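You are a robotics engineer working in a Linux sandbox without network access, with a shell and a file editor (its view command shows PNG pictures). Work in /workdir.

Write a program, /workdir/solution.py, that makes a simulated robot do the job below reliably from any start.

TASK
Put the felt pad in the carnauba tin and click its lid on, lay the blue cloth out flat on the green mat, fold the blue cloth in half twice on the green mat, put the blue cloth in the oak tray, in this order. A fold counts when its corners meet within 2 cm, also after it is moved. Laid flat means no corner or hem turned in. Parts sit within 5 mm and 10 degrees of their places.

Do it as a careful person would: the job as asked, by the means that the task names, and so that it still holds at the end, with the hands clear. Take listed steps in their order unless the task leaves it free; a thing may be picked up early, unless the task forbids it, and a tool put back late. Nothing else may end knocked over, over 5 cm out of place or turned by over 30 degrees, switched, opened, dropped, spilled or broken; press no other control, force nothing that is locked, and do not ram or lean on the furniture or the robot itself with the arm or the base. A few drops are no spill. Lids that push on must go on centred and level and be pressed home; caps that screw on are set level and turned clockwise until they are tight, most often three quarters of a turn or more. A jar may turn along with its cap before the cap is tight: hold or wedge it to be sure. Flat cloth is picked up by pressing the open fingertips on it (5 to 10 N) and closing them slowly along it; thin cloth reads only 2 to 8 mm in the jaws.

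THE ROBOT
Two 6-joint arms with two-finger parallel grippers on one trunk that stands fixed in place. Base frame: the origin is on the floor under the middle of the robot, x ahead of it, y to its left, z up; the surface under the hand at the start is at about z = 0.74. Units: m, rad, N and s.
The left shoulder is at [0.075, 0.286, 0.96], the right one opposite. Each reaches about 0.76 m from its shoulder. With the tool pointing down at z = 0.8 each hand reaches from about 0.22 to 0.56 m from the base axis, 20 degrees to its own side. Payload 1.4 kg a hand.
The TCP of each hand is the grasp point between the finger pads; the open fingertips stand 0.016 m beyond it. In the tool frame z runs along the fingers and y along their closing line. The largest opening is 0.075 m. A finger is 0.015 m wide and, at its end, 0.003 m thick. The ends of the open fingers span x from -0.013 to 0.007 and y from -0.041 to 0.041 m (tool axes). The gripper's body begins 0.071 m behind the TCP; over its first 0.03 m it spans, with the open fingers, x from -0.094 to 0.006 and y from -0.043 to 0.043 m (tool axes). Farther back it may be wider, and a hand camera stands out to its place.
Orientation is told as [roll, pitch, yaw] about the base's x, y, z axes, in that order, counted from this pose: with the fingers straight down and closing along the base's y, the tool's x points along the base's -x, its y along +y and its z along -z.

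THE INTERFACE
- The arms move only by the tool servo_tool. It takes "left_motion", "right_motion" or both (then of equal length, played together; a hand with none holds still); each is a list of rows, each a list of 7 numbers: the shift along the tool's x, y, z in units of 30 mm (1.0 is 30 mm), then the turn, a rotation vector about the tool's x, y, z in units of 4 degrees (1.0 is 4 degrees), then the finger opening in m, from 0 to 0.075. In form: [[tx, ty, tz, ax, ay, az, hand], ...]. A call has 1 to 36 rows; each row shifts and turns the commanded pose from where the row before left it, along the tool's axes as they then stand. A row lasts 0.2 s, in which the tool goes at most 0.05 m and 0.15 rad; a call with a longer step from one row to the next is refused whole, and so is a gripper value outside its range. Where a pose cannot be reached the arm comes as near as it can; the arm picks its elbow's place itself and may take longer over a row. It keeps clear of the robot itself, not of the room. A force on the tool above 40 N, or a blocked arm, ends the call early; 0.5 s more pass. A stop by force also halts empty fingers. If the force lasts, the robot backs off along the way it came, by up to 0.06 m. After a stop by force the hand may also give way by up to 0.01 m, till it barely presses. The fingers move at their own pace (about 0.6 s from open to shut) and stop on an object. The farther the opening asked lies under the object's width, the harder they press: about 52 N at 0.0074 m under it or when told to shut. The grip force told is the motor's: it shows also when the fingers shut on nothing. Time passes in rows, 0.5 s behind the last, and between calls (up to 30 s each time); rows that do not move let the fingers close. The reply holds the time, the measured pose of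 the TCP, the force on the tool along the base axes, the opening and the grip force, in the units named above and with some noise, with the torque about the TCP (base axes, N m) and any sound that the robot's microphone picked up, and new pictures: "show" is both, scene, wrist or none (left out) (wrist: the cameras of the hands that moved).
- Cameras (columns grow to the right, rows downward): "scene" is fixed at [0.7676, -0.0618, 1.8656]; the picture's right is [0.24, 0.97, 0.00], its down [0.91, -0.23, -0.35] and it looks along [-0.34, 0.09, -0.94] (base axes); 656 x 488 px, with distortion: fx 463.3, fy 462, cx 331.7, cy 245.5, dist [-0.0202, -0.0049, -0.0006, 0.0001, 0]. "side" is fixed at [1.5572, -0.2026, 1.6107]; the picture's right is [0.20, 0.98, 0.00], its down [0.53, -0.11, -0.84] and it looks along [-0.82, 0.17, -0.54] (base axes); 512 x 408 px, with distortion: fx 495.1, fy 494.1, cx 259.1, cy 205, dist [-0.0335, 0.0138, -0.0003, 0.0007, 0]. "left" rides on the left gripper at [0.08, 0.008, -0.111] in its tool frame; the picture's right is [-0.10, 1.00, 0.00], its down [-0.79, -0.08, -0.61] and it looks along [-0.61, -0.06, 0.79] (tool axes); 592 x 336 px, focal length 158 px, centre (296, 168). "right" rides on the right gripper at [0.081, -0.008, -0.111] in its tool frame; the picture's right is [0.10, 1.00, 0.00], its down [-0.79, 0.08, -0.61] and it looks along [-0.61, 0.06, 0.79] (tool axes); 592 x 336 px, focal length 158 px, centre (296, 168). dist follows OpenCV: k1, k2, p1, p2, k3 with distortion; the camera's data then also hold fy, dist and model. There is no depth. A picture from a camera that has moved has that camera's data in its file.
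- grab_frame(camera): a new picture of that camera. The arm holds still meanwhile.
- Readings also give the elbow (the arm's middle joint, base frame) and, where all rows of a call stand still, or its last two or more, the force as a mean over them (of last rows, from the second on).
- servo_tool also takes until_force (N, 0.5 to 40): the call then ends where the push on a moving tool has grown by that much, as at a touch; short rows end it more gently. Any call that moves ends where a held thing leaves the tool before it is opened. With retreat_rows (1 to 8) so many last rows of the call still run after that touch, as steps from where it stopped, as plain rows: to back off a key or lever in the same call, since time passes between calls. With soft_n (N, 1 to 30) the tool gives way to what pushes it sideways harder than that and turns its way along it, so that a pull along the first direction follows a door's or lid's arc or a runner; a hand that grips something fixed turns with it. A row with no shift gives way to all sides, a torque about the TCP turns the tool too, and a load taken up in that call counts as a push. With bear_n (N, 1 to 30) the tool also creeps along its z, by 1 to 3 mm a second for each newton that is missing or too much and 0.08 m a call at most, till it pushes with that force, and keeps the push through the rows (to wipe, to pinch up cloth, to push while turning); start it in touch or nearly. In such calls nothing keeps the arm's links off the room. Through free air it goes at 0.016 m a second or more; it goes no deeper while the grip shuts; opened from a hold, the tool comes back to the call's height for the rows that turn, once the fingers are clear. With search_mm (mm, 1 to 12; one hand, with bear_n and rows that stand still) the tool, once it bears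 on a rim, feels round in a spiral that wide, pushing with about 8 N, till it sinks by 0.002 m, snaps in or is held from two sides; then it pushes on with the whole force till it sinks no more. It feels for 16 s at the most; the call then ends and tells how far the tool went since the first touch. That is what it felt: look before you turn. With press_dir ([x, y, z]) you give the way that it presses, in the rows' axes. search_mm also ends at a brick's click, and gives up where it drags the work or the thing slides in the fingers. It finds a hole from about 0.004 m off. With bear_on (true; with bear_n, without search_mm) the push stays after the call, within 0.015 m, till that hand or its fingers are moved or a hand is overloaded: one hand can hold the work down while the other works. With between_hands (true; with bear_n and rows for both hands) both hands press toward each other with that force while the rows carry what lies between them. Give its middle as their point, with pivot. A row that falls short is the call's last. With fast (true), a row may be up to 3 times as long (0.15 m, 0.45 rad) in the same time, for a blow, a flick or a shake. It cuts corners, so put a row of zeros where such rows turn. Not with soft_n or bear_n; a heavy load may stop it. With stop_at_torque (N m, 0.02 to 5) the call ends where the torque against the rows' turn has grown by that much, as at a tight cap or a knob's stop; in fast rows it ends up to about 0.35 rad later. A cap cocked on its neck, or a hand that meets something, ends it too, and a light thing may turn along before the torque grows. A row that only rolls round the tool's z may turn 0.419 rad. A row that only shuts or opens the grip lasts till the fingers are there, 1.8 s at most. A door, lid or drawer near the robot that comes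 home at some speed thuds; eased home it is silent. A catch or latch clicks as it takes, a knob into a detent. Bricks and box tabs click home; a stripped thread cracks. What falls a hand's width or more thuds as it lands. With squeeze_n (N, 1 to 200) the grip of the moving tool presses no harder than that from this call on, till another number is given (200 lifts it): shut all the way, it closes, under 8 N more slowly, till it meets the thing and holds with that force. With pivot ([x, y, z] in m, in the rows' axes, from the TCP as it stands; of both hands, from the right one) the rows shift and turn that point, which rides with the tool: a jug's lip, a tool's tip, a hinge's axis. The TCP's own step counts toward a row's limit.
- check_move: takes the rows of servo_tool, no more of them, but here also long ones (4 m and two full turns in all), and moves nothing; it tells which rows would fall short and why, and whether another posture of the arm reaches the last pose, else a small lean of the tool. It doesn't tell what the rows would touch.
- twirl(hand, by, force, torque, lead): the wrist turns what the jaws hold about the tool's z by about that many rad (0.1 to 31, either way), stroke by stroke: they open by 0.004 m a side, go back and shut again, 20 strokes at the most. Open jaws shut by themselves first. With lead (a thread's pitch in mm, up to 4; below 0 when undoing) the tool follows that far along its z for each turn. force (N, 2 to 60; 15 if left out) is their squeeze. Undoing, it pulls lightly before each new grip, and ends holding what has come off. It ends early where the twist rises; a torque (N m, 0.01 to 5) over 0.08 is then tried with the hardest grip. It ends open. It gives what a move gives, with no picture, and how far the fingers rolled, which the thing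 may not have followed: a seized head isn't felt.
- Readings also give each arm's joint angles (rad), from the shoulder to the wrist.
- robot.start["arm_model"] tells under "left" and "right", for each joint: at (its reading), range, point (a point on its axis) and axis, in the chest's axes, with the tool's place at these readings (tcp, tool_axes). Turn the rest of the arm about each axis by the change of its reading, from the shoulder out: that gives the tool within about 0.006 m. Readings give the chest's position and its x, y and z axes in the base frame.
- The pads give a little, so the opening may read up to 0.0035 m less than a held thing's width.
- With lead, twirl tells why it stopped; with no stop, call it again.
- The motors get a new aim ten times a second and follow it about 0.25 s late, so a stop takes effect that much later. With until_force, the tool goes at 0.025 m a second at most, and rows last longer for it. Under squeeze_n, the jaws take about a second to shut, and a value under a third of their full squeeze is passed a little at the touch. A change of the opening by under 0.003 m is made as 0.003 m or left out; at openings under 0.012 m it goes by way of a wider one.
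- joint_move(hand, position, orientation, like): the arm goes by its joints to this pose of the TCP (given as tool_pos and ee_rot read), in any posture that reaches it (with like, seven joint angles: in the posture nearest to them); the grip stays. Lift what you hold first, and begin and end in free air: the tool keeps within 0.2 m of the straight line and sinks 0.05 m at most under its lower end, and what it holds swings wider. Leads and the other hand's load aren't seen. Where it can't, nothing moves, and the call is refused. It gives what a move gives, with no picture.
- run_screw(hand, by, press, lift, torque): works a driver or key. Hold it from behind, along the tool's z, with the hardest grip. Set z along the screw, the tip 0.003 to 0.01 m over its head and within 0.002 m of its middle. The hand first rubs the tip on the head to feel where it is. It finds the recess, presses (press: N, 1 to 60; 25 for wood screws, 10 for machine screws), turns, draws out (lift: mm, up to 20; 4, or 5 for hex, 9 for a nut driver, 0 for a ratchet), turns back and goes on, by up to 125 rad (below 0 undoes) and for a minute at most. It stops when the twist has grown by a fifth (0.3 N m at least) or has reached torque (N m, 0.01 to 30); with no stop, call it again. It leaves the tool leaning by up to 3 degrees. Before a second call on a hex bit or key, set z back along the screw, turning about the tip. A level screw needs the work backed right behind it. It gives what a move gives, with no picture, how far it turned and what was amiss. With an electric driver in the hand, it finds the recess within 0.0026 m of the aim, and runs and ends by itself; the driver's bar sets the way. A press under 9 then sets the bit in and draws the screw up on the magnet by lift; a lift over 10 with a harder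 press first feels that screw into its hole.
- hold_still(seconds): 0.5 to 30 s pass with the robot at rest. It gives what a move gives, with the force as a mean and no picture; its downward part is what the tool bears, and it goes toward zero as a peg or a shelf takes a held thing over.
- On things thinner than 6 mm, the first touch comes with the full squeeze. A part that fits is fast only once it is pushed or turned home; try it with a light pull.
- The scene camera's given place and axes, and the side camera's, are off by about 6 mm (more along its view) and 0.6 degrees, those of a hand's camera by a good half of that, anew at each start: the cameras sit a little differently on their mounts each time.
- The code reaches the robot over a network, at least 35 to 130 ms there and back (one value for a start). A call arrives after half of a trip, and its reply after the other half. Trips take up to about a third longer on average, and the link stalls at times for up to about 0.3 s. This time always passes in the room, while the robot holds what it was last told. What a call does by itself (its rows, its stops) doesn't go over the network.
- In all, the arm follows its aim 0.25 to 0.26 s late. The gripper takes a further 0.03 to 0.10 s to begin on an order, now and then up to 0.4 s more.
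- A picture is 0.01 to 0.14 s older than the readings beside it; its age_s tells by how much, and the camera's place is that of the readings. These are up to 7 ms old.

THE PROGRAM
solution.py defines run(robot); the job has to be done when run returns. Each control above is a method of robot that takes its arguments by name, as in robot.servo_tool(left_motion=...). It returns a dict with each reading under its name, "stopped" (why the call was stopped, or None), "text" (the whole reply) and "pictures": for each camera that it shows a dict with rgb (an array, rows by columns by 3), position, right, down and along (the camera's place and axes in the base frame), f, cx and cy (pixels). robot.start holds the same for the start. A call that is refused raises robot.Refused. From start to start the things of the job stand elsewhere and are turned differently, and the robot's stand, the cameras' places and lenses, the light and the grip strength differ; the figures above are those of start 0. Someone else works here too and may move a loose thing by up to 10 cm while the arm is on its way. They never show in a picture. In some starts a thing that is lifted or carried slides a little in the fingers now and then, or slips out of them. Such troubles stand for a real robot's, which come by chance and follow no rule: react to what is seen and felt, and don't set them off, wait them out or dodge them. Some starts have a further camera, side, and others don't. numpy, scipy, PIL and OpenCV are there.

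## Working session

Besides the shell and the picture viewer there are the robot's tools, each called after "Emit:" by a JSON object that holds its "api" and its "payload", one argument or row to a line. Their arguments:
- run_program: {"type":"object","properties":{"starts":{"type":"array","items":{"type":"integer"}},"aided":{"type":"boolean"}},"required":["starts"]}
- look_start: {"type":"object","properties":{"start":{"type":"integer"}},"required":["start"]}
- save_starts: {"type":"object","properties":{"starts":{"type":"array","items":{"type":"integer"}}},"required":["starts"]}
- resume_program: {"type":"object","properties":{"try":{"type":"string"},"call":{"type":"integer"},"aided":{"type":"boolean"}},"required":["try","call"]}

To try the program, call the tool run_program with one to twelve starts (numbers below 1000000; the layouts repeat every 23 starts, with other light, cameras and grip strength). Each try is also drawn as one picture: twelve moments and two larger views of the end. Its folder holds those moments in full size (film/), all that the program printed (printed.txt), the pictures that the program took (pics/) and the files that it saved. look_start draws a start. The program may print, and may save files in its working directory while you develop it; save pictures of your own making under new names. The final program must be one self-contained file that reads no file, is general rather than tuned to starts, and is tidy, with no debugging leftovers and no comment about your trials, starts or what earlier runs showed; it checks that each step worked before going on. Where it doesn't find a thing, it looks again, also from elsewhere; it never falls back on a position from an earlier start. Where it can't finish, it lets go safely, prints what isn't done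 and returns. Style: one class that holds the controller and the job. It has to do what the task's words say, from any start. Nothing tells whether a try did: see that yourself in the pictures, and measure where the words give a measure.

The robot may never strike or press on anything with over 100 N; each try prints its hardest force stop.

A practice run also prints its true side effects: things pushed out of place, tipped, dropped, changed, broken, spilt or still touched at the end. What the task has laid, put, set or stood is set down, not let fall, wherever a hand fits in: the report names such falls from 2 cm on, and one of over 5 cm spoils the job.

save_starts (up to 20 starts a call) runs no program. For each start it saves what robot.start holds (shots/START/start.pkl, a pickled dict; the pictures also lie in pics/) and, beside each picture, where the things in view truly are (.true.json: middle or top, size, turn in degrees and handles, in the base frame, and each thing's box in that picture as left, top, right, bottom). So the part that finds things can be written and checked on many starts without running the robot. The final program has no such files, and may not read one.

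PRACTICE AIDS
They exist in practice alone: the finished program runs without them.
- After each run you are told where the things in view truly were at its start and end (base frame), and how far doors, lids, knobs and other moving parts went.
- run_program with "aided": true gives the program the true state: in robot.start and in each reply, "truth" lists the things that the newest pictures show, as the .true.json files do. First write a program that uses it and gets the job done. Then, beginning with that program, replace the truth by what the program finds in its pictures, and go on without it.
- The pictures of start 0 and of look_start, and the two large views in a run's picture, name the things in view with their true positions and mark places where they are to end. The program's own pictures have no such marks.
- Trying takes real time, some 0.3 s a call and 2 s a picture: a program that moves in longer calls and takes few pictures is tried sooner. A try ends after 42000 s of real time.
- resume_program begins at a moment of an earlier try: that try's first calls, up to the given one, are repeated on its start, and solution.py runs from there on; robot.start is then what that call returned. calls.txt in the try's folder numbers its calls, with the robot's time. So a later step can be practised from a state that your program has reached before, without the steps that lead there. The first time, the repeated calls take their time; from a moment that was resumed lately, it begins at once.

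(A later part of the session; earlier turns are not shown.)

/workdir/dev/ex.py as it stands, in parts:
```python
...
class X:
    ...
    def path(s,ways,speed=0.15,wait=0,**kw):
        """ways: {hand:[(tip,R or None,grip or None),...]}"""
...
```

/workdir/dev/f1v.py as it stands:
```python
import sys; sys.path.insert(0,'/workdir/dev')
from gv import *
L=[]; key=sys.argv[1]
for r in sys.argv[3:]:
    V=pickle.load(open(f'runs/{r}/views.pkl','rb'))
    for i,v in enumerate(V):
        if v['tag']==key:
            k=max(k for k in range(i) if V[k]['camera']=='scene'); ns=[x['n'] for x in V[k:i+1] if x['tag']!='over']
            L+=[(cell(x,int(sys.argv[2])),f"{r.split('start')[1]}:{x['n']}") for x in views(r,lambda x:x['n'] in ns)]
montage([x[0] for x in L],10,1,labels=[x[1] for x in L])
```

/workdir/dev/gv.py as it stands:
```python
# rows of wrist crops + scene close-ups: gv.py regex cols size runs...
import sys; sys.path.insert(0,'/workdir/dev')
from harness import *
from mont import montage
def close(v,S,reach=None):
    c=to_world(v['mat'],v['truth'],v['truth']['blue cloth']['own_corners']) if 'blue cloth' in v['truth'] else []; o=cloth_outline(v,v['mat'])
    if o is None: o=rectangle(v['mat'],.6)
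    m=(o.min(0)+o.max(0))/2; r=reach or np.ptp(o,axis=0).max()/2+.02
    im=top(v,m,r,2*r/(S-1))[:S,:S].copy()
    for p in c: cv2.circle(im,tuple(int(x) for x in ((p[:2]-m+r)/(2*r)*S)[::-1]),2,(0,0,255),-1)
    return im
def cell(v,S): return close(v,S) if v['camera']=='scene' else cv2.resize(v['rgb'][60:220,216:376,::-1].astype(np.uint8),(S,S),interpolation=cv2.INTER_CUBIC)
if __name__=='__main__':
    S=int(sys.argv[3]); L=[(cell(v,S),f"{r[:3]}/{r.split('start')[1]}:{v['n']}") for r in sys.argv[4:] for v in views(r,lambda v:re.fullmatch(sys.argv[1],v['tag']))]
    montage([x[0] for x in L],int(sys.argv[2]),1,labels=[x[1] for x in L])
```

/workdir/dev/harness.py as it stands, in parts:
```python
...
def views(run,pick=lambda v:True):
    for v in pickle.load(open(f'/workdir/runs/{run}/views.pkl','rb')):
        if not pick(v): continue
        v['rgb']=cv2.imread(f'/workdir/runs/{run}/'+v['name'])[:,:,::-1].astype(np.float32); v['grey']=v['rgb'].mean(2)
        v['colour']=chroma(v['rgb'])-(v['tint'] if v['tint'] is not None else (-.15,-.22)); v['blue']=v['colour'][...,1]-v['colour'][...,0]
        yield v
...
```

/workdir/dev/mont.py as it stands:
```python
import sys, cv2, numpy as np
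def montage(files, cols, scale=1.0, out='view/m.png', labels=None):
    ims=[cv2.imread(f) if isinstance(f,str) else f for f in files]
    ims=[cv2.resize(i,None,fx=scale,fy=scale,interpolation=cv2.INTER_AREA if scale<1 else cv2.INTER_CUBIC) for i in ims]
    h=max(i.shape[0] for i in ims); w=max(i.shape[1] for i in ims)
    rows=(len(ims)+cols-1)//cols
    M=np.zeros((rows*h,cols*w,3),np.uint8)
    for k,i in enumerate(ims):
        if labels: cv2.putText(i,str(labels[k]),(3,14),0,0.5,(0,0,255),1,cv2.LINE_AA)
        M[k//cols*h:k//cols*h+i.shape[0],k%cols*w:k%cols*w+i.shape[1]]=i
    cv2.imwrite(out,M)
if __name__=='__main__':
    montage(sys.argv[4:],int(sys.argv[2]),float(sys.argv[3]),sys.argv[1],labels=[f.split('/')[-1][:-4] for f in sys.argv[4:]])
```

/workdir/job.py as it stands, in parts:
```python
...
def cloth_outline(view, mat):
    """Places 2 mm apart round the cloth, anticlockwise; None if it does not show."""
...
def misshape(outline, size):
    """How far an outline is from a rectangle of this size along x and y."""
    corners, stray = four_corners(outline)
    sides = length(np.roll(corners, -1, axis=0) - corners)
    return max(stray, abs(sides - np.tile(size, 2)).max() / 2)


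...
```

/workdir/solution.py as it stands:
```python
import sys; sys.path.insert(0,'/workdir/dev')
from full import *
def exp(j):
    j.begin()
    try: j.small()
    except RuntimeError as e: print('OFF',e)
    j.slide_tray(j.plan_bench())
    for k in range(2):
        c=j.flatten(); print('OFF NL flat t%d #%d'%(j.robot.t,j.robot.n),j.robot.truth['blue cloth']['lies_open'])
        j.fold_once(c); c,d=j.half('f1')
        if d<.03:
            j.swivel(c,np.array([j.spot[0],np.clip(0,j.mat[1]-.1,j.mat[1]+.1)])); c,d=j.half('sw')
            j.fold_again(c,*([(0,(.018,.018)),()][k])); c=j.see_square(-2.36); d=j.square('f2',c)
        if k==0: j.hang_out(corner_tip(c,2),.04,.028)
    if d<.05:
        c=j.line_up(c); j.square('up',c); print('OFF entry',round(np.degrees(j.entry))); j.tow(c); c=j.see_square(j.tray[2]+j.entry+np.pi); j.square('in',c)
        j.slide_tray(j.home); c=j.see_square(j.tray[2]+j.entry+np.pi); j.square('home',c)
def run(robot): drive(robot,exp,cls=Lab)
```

View /workdir/view/m.png

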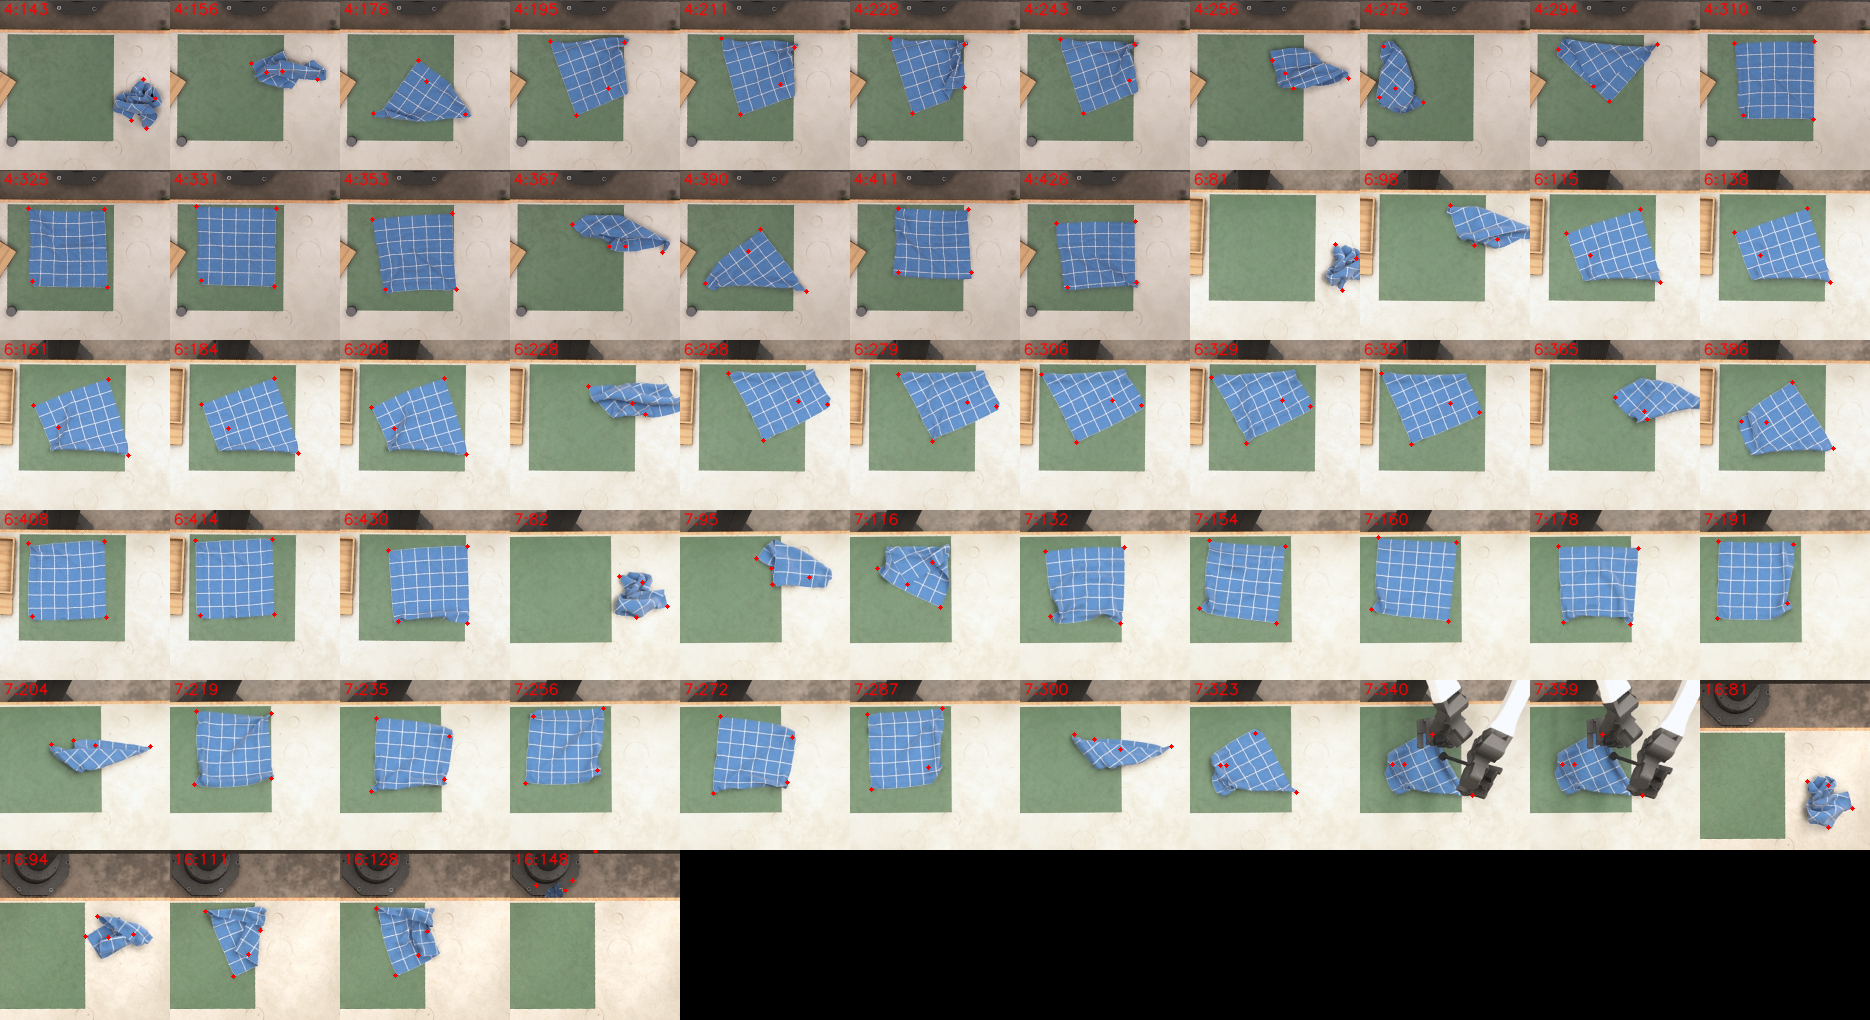

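```bash
cd /workdir && c(){ awk -v a=$2 -v b=$3 '/^#/{n=substr($1,2)+0} n>=a&&n<=b' runs/066_start$1/log.txt | sed -E 's/\[ +/[/g; s/ +\]/]/g; s/ +/ /g; s/ g[0-9]+//g; s/0\.([0-9])/.\1/g' | cut -c1-190; echo; }; c 6 116 137; c 7 324 342; c 16 129 147
```

```text
#117 t193+5.5 hover l[.326 .172 .793] F[1 -1 -1] w38.1 r[.415 -.098 .795] F[0 0 0] w38.1 
#118 t194+.7 sweep l[.326 .172 .762] F[-1 1 1] w38.1 r[.415 -.097 .763] F[-1 0 -1] w38.1 
#119 t195+1.0 settle l[.324 .172 .757] F[0 0 -1] w38.1 r[.414 -.098 .758] F[1 0 0] w38.1 
#120 t196+1.5 sweep l[.322 .173 .737] F[-1 -1 1] w38.1 r[.414 -.098 .742] F[-2 -1 4] w38.1 
#121 t199+2.4 sweep l[.321 .174 .735] F[0 -1 1] w.0 r[.413 -.097 .742] F[0 -1 4] w1.9 
#122 t200+1.4 sweep l[.323 .173 .759] F[1 1 -1] w.0 r[.412 -.098 .757] F[1 1 -1] w1.9 
#123 t202+1.3 sweep l[.33 .17 .761] F[0 0 1] w48.3 
#124 t202+1.0 settle l[.33 .17 .758] F[0 0 0] w48.3 
#125 t204+1.0 settle l[.327 .171 .756] F[0 0 0] w48.3 
#126 t205+1.4 sweep l[.327 .171 .737] F[0 0 1] w48.3 
#127 t207+2.3 sweep l[.326 .171 .735] F[0 -1 0] w.0 
#128 t209+1.5 sweep l[.327 .171 .759] F[-1 1 -1] w.0 
#129 t210+1.2 sweep l[.336 .167 .761] F[-1 -1 0] w61.7 
#130 t211+1.0 settle l[.336 .166 .758] F[0 0 0] w61.7 
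#131 t212+1.0 settle l[.335 .167 .756] F[-1 1 1] w61.7 
#132 t213+1.4 sweep l[.333 .168 .737] F[0 -1 0] w61.7 
#133 t216+3.1 sweep l[.332 .168 .735] F[0 0 2] w.0 
#134 t218+1.4 sweep l[.333 .168 .758] F[0 0 0] w.0 
#135 t219+1.2 sweep l[.334 .168 .759] F[0 -1 0] w38.1 r[.413 -.098 .759] F[1 1 0] w37.9 
#136 t220+1.2 sweep l[.331 .169 .808] F[0 0 0] w38.1 r[.41 -.102 .807] F[-1 0 0] w37.9 
#137 t225+4.6 park l[.181 .549 .981] F[0 0 0] w75.0 r[.18 -.549 .977] F[0 1 0] w75.0 
LAY .054 -1.0 False

#325 t648+5.3 hover l[.592 .141 .794] F[-4 1 1] w37.8 r[.365 -.003 .793] F[0 0 0] w37.8 
#326 t649+.8 sweep l[.591 .142 .761] F[-3 1 0] w37.8 r[.364 -.002 .762] F[-1 -1 -1] w37.8 
#327 t650+1.0 settle l[.59 .144 .754] F[0 0 0] w37.8 r[.365 -.003 .758] F[0 1 1] w37.8 
#328 t651+1.0 settle l[.592 .143 .757] F[-2 1 1] w37.8 r[.364 -.004 .756] F[0 -1 0] w37.8 
#329 t652+1.5 sweep l[.592 .141 .743] F[1 0 5] w37.8 r[.364 -.004 .742] F[-2 -2 5] w37.8 
#330 t660+7.8 sweep l[.594 .14 .744] F[-1 0 4] w2.3 r[.365 -.002 .743] F[0 0 5] w2.3 
#331 t662+1.4 sweep l[.589 .144 .752] F[-1 1 0] w2.3 r[.364 -.003 .757] F[1 1 -1] w2.3 
#332 t663+1.5 sweep l[.6 .138 .822] F[1 -1 0] w2.3 r[.378 -.005 .815] F[0 0 1] w2.3 right hand out of reach, approached as far as the arm can: row 4 (row 4: the arm would meet the other arm;
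#333 t664+.9 aim_here l[.6 .139 .822] F[2 -2 1] w2.3 
#334 t665+.8 aim_here r[.378 -.005 .815] F[1 0 -1] w2.3 
#335 t666+1.4 sweep l[.603 .138 .838] F[2 -2 0] w2.3 r[.391 -.01 .829] F[-2 -1 0] w2.3 right hand out of reach, approached as far as the arm can: row 3 (row 3: the arm would meet the other a
#336 t667+.9 aim_here r[.392 -.009 .829] F[0 -1 0] w2.3 
#337 t668+1.2 sweep l[.603 .137 .84] F[0 0 0] w38.2 r[.391 -.009 .828] F[1 0 0] w38.2 
#338 t669+.8 sweep l[.6 .134 .852] F[-2 1 -1] w38.2 r[.39 -.01 .83] F[1 1 0] w38.2 right hand out of reach, approached as far as the arm can: row 1 (row 1: the arm would meet the other arm; 
#339 t671+1.5 park l[.601 .134 .853] F[1 -1 0] w74.9 r[.391 -.01 .837] F[0 1 0] w74.9 right hand out of reach, approached as far as the arm can: row 1 (row 1: the arm would meet the other ar

#130 t214+6.1 hover l[.545 .151 .795] F[-3 2 0] w37.8 r[.653 -.063 .794] F[2 1 1] w37.8 
#131 t216+1.1 sweep l[.564 .118 .762] F[-4 1 0] w37.8 r[.635 -.029 .761] F[-3 -2 1] w37.8 
#132 t216+.9 settle l[.563 .114 .759] F[1 0 1] w37.8 r[.636 -.029 .759] F[0 -2 1] w37.8 
#133 t217+1.0 settle l[.56 .114 .752] F[2 -1 0] w37.8 r[.635 -.029 .755] F[0 0 0] w37.8 
#134 t219+1.4 sweep l[.561 .115 .742] F[-1 0 6] w37.4 r[.635 -.028 .745] F[-1 0 4] w37.8 
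#135 t231+12.3 sweep l[.561 .115 .743] F[-1 1 3] w7.0 r[.637 -.027 .746] F[0 0 4] w1.9 
#136 t233+1.8 sweep l[.56 .115 .754] F[1 0 -1] w1.6 r[.635 -.03 .753] F[1 1 0] w1.9 
#137 t237+3.9 sweep l[.356 .07 1.072] F[2 0 2] w1.6 r[.39 -.053 1.071] F[1 1 1] w1.9 right hand out of reach, approached as far as the arm can: row 16 (row 16: the arm would meet the other a
#138 t238+.7 aim_here l[.355 .07 1.071] F[0 1 -1] w1.6 
#139 t238+.8 aim_here r[.389 -.053 1.069] F[0 1 -1] w1.9 
#140 t240+1.3 sweep l[.344 .068 1.071] F[-2 2 -2] w1.6 r[.38 -.053 1.068] F[1 1 1] w1.9 right hand out of reach, approached as far as the arm can: row 3 (row 3: the arm would meet the other 
#141 t240+.7 aim_here l[.343 .069 1.071] F[0 0 1] w1.6 
#142 t241+.8 aim_here r[.38 -.054 1.067] F[1 0 0] w1.9 
#143 t242+1.0 sweep l[.343 .069 1.071] F[-1 0 0] w38.4 r[.38 -.054 1.067] F[0 -1 -1] w37.8 
#144 t243+.7 sweep l[.345 .068 1.074] F[-2 0 -1] w38.4 r[.38 -.043 1.081] F[1 0 1] w37.8 left hand out of reach, approached as far as the arm can: row 1 (row 1: the arm would meet the other 
#145 t244+.8 aim_here l[.345 .068 1.074] F[0 0 0] w38.4 
#146 t244+.8 aim_here r[.38 -.044 1.081] F[0 0 0] w37.8 
#147 t250+6.1 park l[.179 .548 .98] F[0 0 -1] w74.9 r[.179 -.55 .979] F[-1 1 0] w74.9 
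Traceback (most recent call last):
 File "/workdir/dev/harness.py", line 49, in drive
 try: msg=fn(j)
 ~~^^^
 File "solution.py", line 9, in exp
 c=j.flatten(); print('OFF NL flat t%d #%d'%(j.robot.t,j.robot.n),j.robot.truth['blue cloth']['lies_open'])
 File "/workdir/job.py", line 1246, in flatten
 elif misshape(outline, (CLOTH, CLOTH)) < .016:
 ~~~~~~~~^^^^^^^^^^^^^^^^^^^^^^^^^
 File "/workdir/job.py", line 600, in misshape
 corners, stray = four_corners(outline)
 ~~~~~~~~~~~~^^^^^^^^^
 File "/workdir/job.py", line 557, in four_corners
 box = cv2.boxPoints(cv2.minAreaRect(outline.astype(np.float32) * 1000)) / 1000
 ^^^^^^^^^^^^^^
AttributeError: 'NoneType' object has no attribute 'astype'
RESULT EXC AttributeError("'NoneType' object has no attribute 'astype'")
```

```bash
cd /workdir && last=""; for n in $(seq 29 58); do d=$(ls -d runs/0${n}_* | head -1); h=$(md5sum < $d/solution.py); if [ "$h" != "$last" ] && [ $n -ge 39 ]; then echo "--- $d"; grep -v -E "^import|^from|^def run" $d/solution.py | cut -c1-330 | head -7; fi; last=$h; echo "  $n: $(grep -h -E '^(OFF (w|drop|free)|drag|WIDTHS)' $d/log.txt | sed 's/OFF//; s/ \+/ /g' | tr '\n' ';' | cut -c1-260)"; done
```

```text
  29: 
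  30: 
  31: WIDTHS [0.002, 0.0023];WIDTHS [0.002, 0.0039];WIDTHS 0.0027;
  32: WIDTHS [0.0021, 0.0019];WIDTHS [0.0034, 0.0032];WIDTHS 0.0034;
  33: drag F3 hand [ 3. 20. -0.] corners [[-1, -3, 0], [0, -2, 0], [4, 18, 0], [4, 18, 0]];drag F6 hand [37. -5. 3.] corners [[29, -4, 1], [29, -4, 1], [34, 3, 0], [34, 3, 0]];drag F3 hand [ 3. 20. -0.] corners [[-1, -3, 0], [0, -2, 0], [4, 18, 0], [4, 18, 0]];drag 
  34: WIDTHS [0.0026, 0.0026];WIDTHS [0.0038, 0.0038];WIDTHS 0.0048;
  35: WIDTHS [0.002, 0.002];WIDTHS [0.0055, 0.0027];WIDTHS 0.0043;
  36: WIDTHS [0.0022, 0.0022];WIDTHS [0.0027, 0.0043];WIDTHS 0.004;
  37: 
  38: WIDTHS [0.0024, 0.0022];WIDTHS [0.0024, 0.0024];WIDTHS 0.0032;
--- runs/039_start0
def exp(j):
    out=''; h='right'
    def C():
        j.look('left','pre'); t=j.corners(); k=np.argsort(t[:,1]); r,l=t[k[:2],:2].mean(0),t[k[2:],:2].mean(0); n=heading(bearing(l-r)-np.pi/2)
        return np.array([r-.16*n,r,l,l-.16*n]),n,[round(length(t[k[0]]-t[k[1]])*1000),round(length(t[k[2]]-t[k[3]])*1000)]
    j.look('scene','pre')
    for ins,op,F,slow in ((.018,.046,10,12),(.018,.046,10,2),(.018,.046,5,12),(.018,.046,20,12),(.027,.046,10,12),(.008,.046,10,12),(.018,.06,10,12),(.018,.034,10,12),(.018,.046,10,12),(.018,.046,10,2)):
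  39: 
--- runs/040_start0
k=int(os.path.basename(os.getcwd())[:3])-40
def exp(j):
    j.scene=j.look('scene','pre'); c,_=four_corners(cloth_outline(j.scene,j.mat))
    j.pinch=lambda t,i,o,l,f: pinch2(j,t,i,o,l,*[(8,),(6,.05,5),(22,)][k])
    j.halve(halving_line(j.scene,c,True),np.array([.44,0]),.45,.018,.044); c,b=rep(j,'f2'); return b
  40: WIDTHS [0.0073, 0.0025];
  41: WIDTHS [0.0073, 0.0018];
  42: WIDTHS [0.0073, 0.0018];
--- runs/043_start0
k=run_no()-43
def exp(j):
    j.scene=j.look('scene','pre'); c,_=four_corners(cloth_outline(j.scene,j.mat)); tips=halving_line(j.scene,c,True)
    if k<3: ridge(j,tips,force=((0,8),(4,8),(0,8))[k],lift=(.015,.015,.03)[k]); s=lay(j,np.array([.44,0]),release=k)
    else: ridge(j,tips,inset=(.012,.012),lean=.1,seq=False); s=lay(j,np.array([.44,j.spot[1]]),release=k-3)
    rep(j,'f2'); return s
  43:  w [0.0, 0.0021]; free [[28,-25,4],[-5,18,9],[-12,-9,3],[-10,17,1]] 57;
  44:  w [0.0016, 0.0021]; free [[-46,23,0],[-89,72,-5]];
  45:  w [0.0021, 0.0019]; free [[8,3,-3],[-73,44,-4]];
  46:  w [0.0022, 0.0022]; free [[14,-7,-6],[2,7,3]];
  47:  w [0.0024, 0.0022]; free [[12,-8,-7],[1,5,3]];
  48:  w [0.0022, 0.0022]; free [[13,-7,-6],[0,7,2]];
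--- runs/049_start0
k=run_no()-49
F1=[dict(slow=12),dict(force=(3,3)),dict(opening=(.052,.052)),dict(opening=(.052,.052),slow=12,force=(4,4)),dict(opening=(.072,.072),slow=12,force=(4,4))]
F2=[dict(seq=False,slow=12,opening=(.05,.05)),dict(opening=(.05,.05),force=(0,8),inset=(.012,.028)),dict(seq=False,opening=(.072,.072),slow=12),dict(opening=(.05,.05),force=(6,6),inset=(.028,.008),slow=12),dict(seq=False,opening=(.056,.056),slow=12,force=(3,3))]
def exp(j):
    j.scene=j.look('scene','pre'); c,_=four_corners(cloth_outline(j.scene,j.mat))
    ridge(j,halving_line(j.scene,c,True),inset=(.012,.012),lean=.1,seq=False,**F1[k]); lay(j,np.array([.44,j.spot[1]]))
    c,_=rep(j,'f1'); j.swivel(c,np.array([j.spot[0],0])); c,_=rep(j,'f1')
  49:  w 1.9 1.9; drop 151 146 138 148; free [[13,-7,-6],[1,6,2]]; w 8.4 3.4; drop 179 134 154 182; free [[30,-44,24],[-18,29,3],[-9,40,1],[-3,-26,18]] 96;
  50:  w 2.2 2.1; drop 150 144 138 147; free [[11,-7,-7],[1,6,2]]; w 3.4 1.9; drop 156 127 145 153; free [[11,-4,6],[-14,6,4],[-3,-2,1],[5,1,4]] 27;
  51:  w 8.9 2.5; drop 138 131 131 149; free [[13,-9,-6],[0,6,2]]; w 3.6 3.4; drop 147 121 135 139; free [[14,-9,8],[-9,4,6],[-4,2,1],[0,4,5]] 27;
  52:  w 8.3 2.9; drop 140 137 130 146; free [[10,-8,-7],[1,6,3]]; w 7.9 2.7; drop 202 129 149 202; free [[-38,-10,0],[-55,-11,-8]];
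  53:  w 2.4 2.4; drop 136 130 132 135; free [[0,0,-5],[1,0,1]]; w 8.5 3.4; drop 137 126 130 155; free [[5,1,4],[-1,-1,6],[-21,12,1],[16,-11,6]] 44;
--- runs/054_start0
k=run_no()-54
def exp(j):
    j.scene=j.look('scene','pre'); c,_=four_corners(cloth_outline(j.scene,j.mat)); T=halving_line(j.scene,c,True)
    if k==0: arch(j,T); clasp(j,T)
    if k==1: ridge(j,T,opening=(.04,.072),force=(0,4),inset=(.028,.008),slow=12,lift=.05)
    if k==2: ridge(j,T,seq=False,opening=(.072,.072),slow=12,force=(4,4))
    lay(j,np.array([.44,0])); rep(j,'f2')
  54:  w 7.8 3.7; drop 145 116 142 145; free [[8,-6,8],[-13,3,6],[0,2,1],[6,0,5]] 24;
  55:  w 4.0 3.0; drop 122 115 123 121; free [[4,-1,6],[-2,-2,10],[-4,1,1],[2,3,4]] 10;
  56:  w 3.7 3.4; drop 138 124 137 139; free [[4,-4,9],[-4,-1,9],[-4,4,1],[4,1,5]] 13;
--- runs/057_start0
k=run_no()-57
def exp(j):
    c=sq(j,'f2'); tray(j); t=j.tray[2]+np.pi/4
    steer(j,c.mean(0),j.tray[:2]+.31*heading(t),wrapped(t-bearing(c[2]-c[0]))); c=sq(j,'slid')
    if k==0:
        steer(j,c.mean(0),np.array([.44,0]),1.3,3); c=sq(j,'turned'); steer(j,c.mean(0),j.tray[:2]+.31*heading(t),wrapped(t-bearing(c[2]-c[0])),3); c=sq(j,'back')
    tow(j,c,j.tray[:2],*[(),(.035,.072),(.018,.04,.06)][k]); sq(j,'tray')
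  57:  w 0.0046;
  58:  w 0.0063;
```

```bash
cd /workdir && sed -i 's/montage(\[x\[0\] for x in L\],10/montage([x[0] for x in L],12 if key=="f2" else 10/; s/^montage/montage/' dev/f1v.py && python3 - <<'E'
s=open('/workdir/dev/f1v.py').read()
s=s.replace("if x['tag']!='over']","]\n            if len(ns)>6: ns.pop(1)")
open('/workdir/dev/f1v.py','w').write(s)
E
python3 dev/f1v.py f2 160 066_start{0,1,2,11,12,21}
```

```text
(no output)
```

View /workdir/view/m.png

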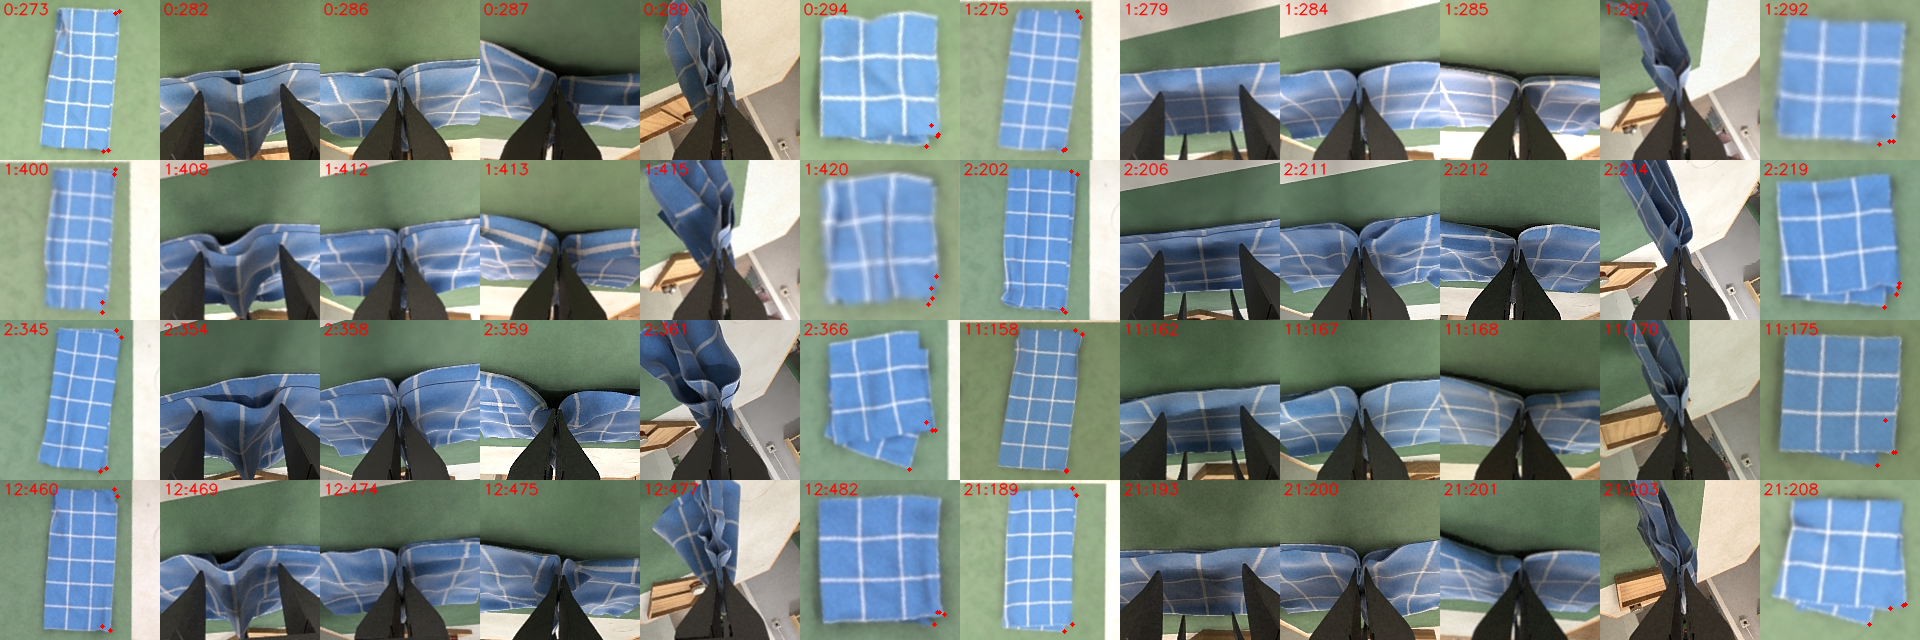

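```bash
cd /workdir && cat > dev/pick.py <<'E'
# pick.py size cols run:n,n,n ...
import sys; sys.path.insert(0,'/workdir/dev')
from gv import *
S=int(sys.argv[1]); L=[]
for a in sys.argv[3:]:
    r,ns=a.split(':'); r=r.replace('/','_start'); ns=[int(n) for n in ns.split(',')]
    for v in views(r,lambda v:v['n'] in ns):
        o=cloth_outline(v,v['mat']) if v['camera']=='scene' else None
        L.append((cell(v,S),f"{r.split('start')[1]}:{v['n']} {v['truth'].get('blue cloth',{}).get('lies_open')}"+(' %.0f'%(misshape(o,(CLOTH,CLOTH))*1000) if o is not None else '')))
montage([x[0] for x in L],int(sys.argv[2]),1,labels=[x[1] for x in L])
E
python3 dev/pick.py 300 6 066/4:310,325,331,353 066/6:408,414 066/7:132,154,160,178,191,219,235,256,272,287 066/21:494
```

```text
(no output)
```

View /workdir/view/m.png

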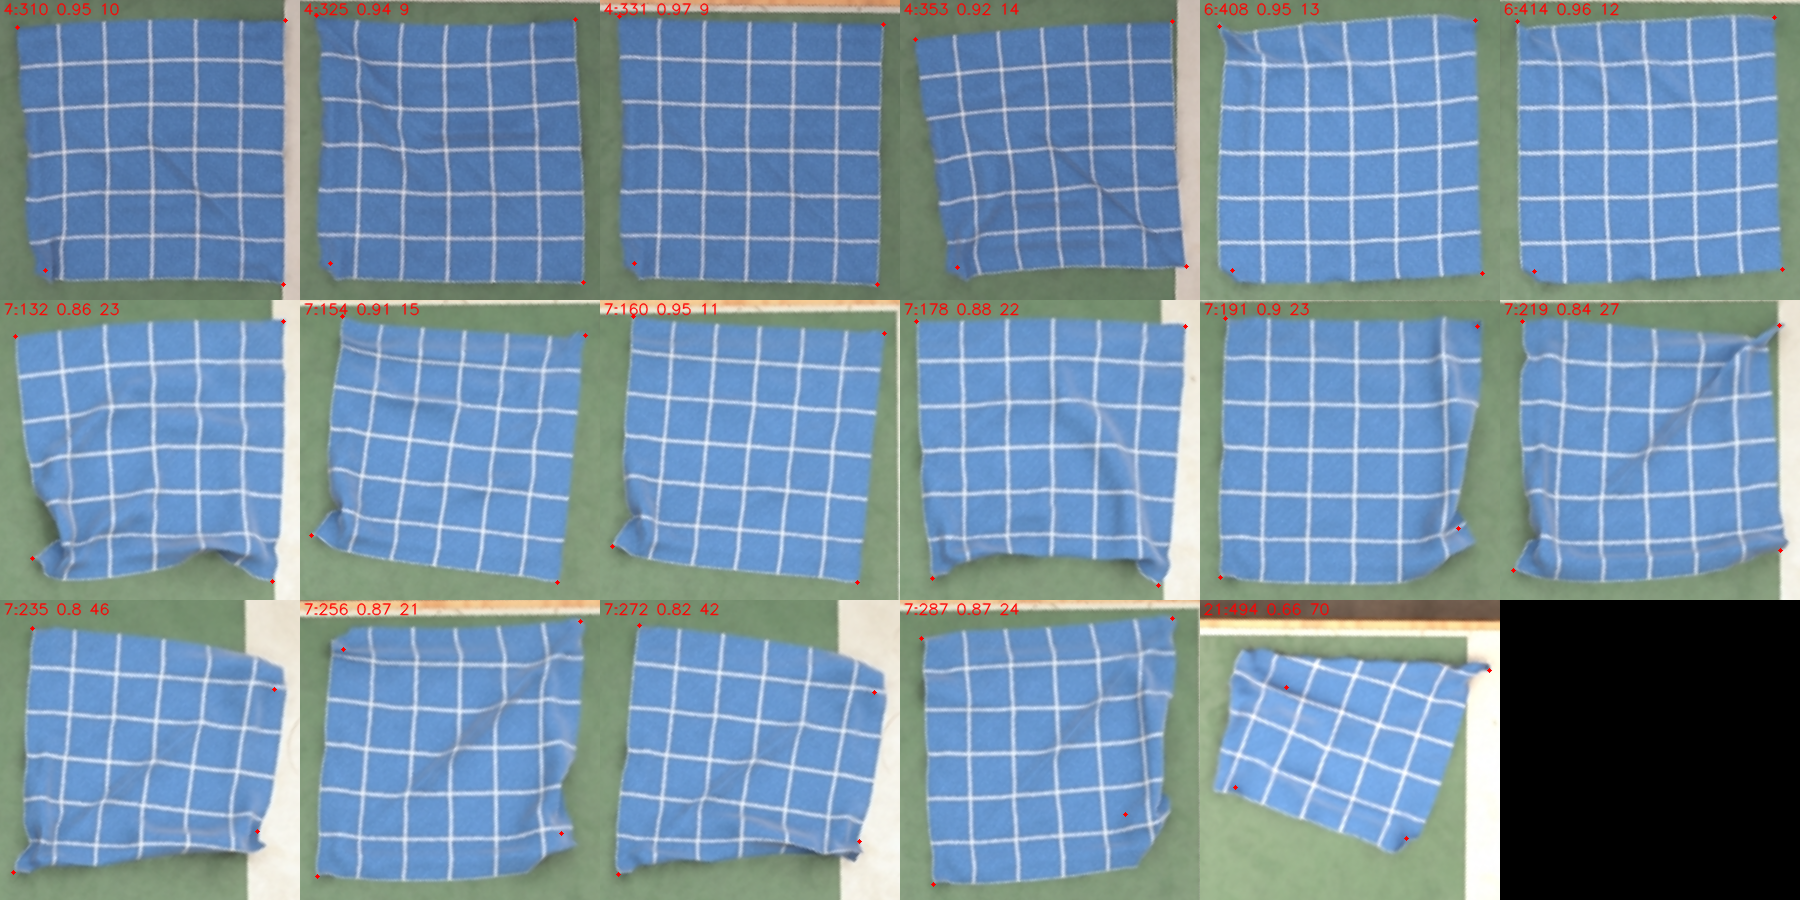

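```bash
cd /workdir && python3 dev/pick.py 370 5 066/0:163,266 066/1:268,393 066/2:195,338 066/11:151,287 066/12:453 066/21:182 && python3 -c "
import cv2,numpy as np
m=cv2.imread('view/m.png'); cv2.imwrite('view/m.png',np.vstack([m[:18],m[75:295],m[370:388],m[445:665]]))"
```

```text
(no output)
```

View /workdir/view/m.png

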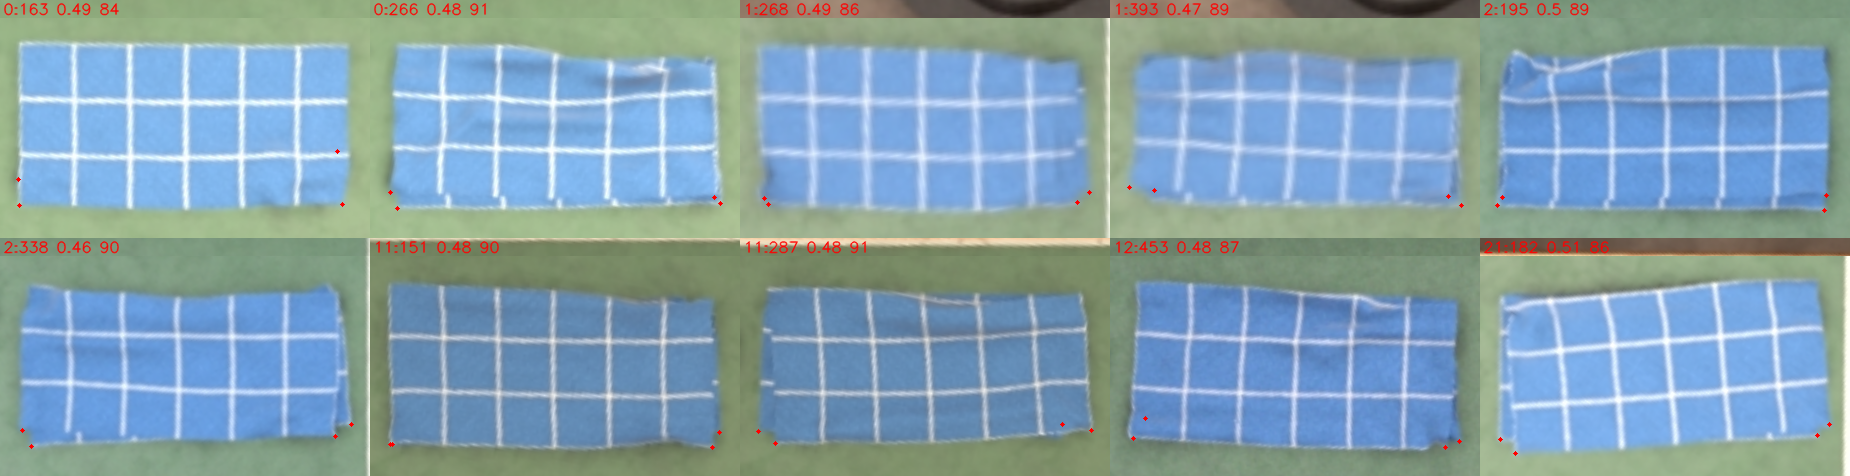

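```bash
cd /workdir && grep -h "^fit" runs/066_start{6,7,0}/log.txt | sed -E 's/ +/ /g; s/px (0\...)[0-9]*/\1/' | cut -c1-150; python3 - <<'E'
import re,glob,numpy as np
for p in sorted(glob.glob('runs/066_*')):
    L=open(p+'/log.txt').read().split('\n'); Z={'l':[],'r':[]}; last={'l':0,'r':0}
    for l in L:
        for h,xyz,F,w in re.findall(r' ([lr])\[([^\]]*)\] F\[([^\]]*)\] w([\d.]+)',l):
            x=np.array(xyz.split(),float); w=float(w)
            if 'sweep' in l and last[h]>25 and w<10 and x[2]<.752: Z[h].append((x[2]-.74)*1000)
            last[h]=w
    print(p[9:],*[f"{h}{np.percentile(z,[0,25,50,75,100]).round().astype(int)}" for h,z in Z.items()])
E
```

```text
fit left 0.56 cpu 0.4 [ 0.3 1.4 -1.2 0.2 1.5 -0.7 1.2 -0.6 -0.6 -0.9 0.3 -0.7 -1.3 -2.1 1.8 -0.5 4.2 3.1 -7.1 0.5 -0.5 2.7]
fit right 0.16 cpu 0.2 [-0.9 0.7 0.8 0.3 -2.1 1.8 0.1 0.2 0.1 0.2 -0.2 0.2 0.4 -0.9 -0.4 -1.5 0.8 0.5 0.7 -0.3 0.3 0.6]
fit left 0.16 cpu 0.2 [-0.7 1. -0.1 0.7 -1.5 -0.4 0.5 0.1 0.4 1. 0.3 0.4 0.5 0.2 0.2 1.2 0.3 -0.6 -0.1 0. -0.6 -0.2]
fit right 0.34 cpu 0.3 [-0.1 1. 0.6 -2. -0.1 -0.7 0.5 0.1 -0.3 -1.7 -0.9 0.5 1.5 -0.5 -0.7 -0.2 0.3 1.2 0.3 -0.6 -0.5 0.3]
fit left 0.19 cpu 0.3 [-0.2 0.4 0.3 -0.3 -1.4 -0.5 -0.1 0.1 0.1 0.5 -0.4 -0.6 0.5 0.6 -0.2 0.4 -0.1 0.4 0.4 0.4 -0. 0.8]
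fit right 0.19 cpu 0.3 [-0.4 0.6 0.7 0.2 0.2 -1.6 -0.1 0.2 0.2 0.2 -0.2 -0.5 0.3 -1.2 -1. -0.7 1.9 0.7 1.5 -0.6 -0.1 -1. ]
start0 l[2 2 3 4 7] r[0 1 1 2 4]
start1 l[2 3 4 5 9] r[2 2 2 4 6]
start11 l[3 3 4 4 6] r[2 2 3 4 5]
start12 l[2 3 3 5 8] r[0 2 2 4 9]
start16 l[3 3 3 4 5] r[2 3 4 5 6]
start2 l[1 2 3 4 7] r[0 1 1 3 3]
start21 l[1 2 3 4 8] r[3 3 4 6 8]
start4 l[4 4 5 6 9] r[1 2 3 4 6]
start6 l[-13 -12  -6  -5  -4] r[1 2 3 5 7]
start7 l[0 2 3 3 6] r[ 2  3  4  7 10]
```

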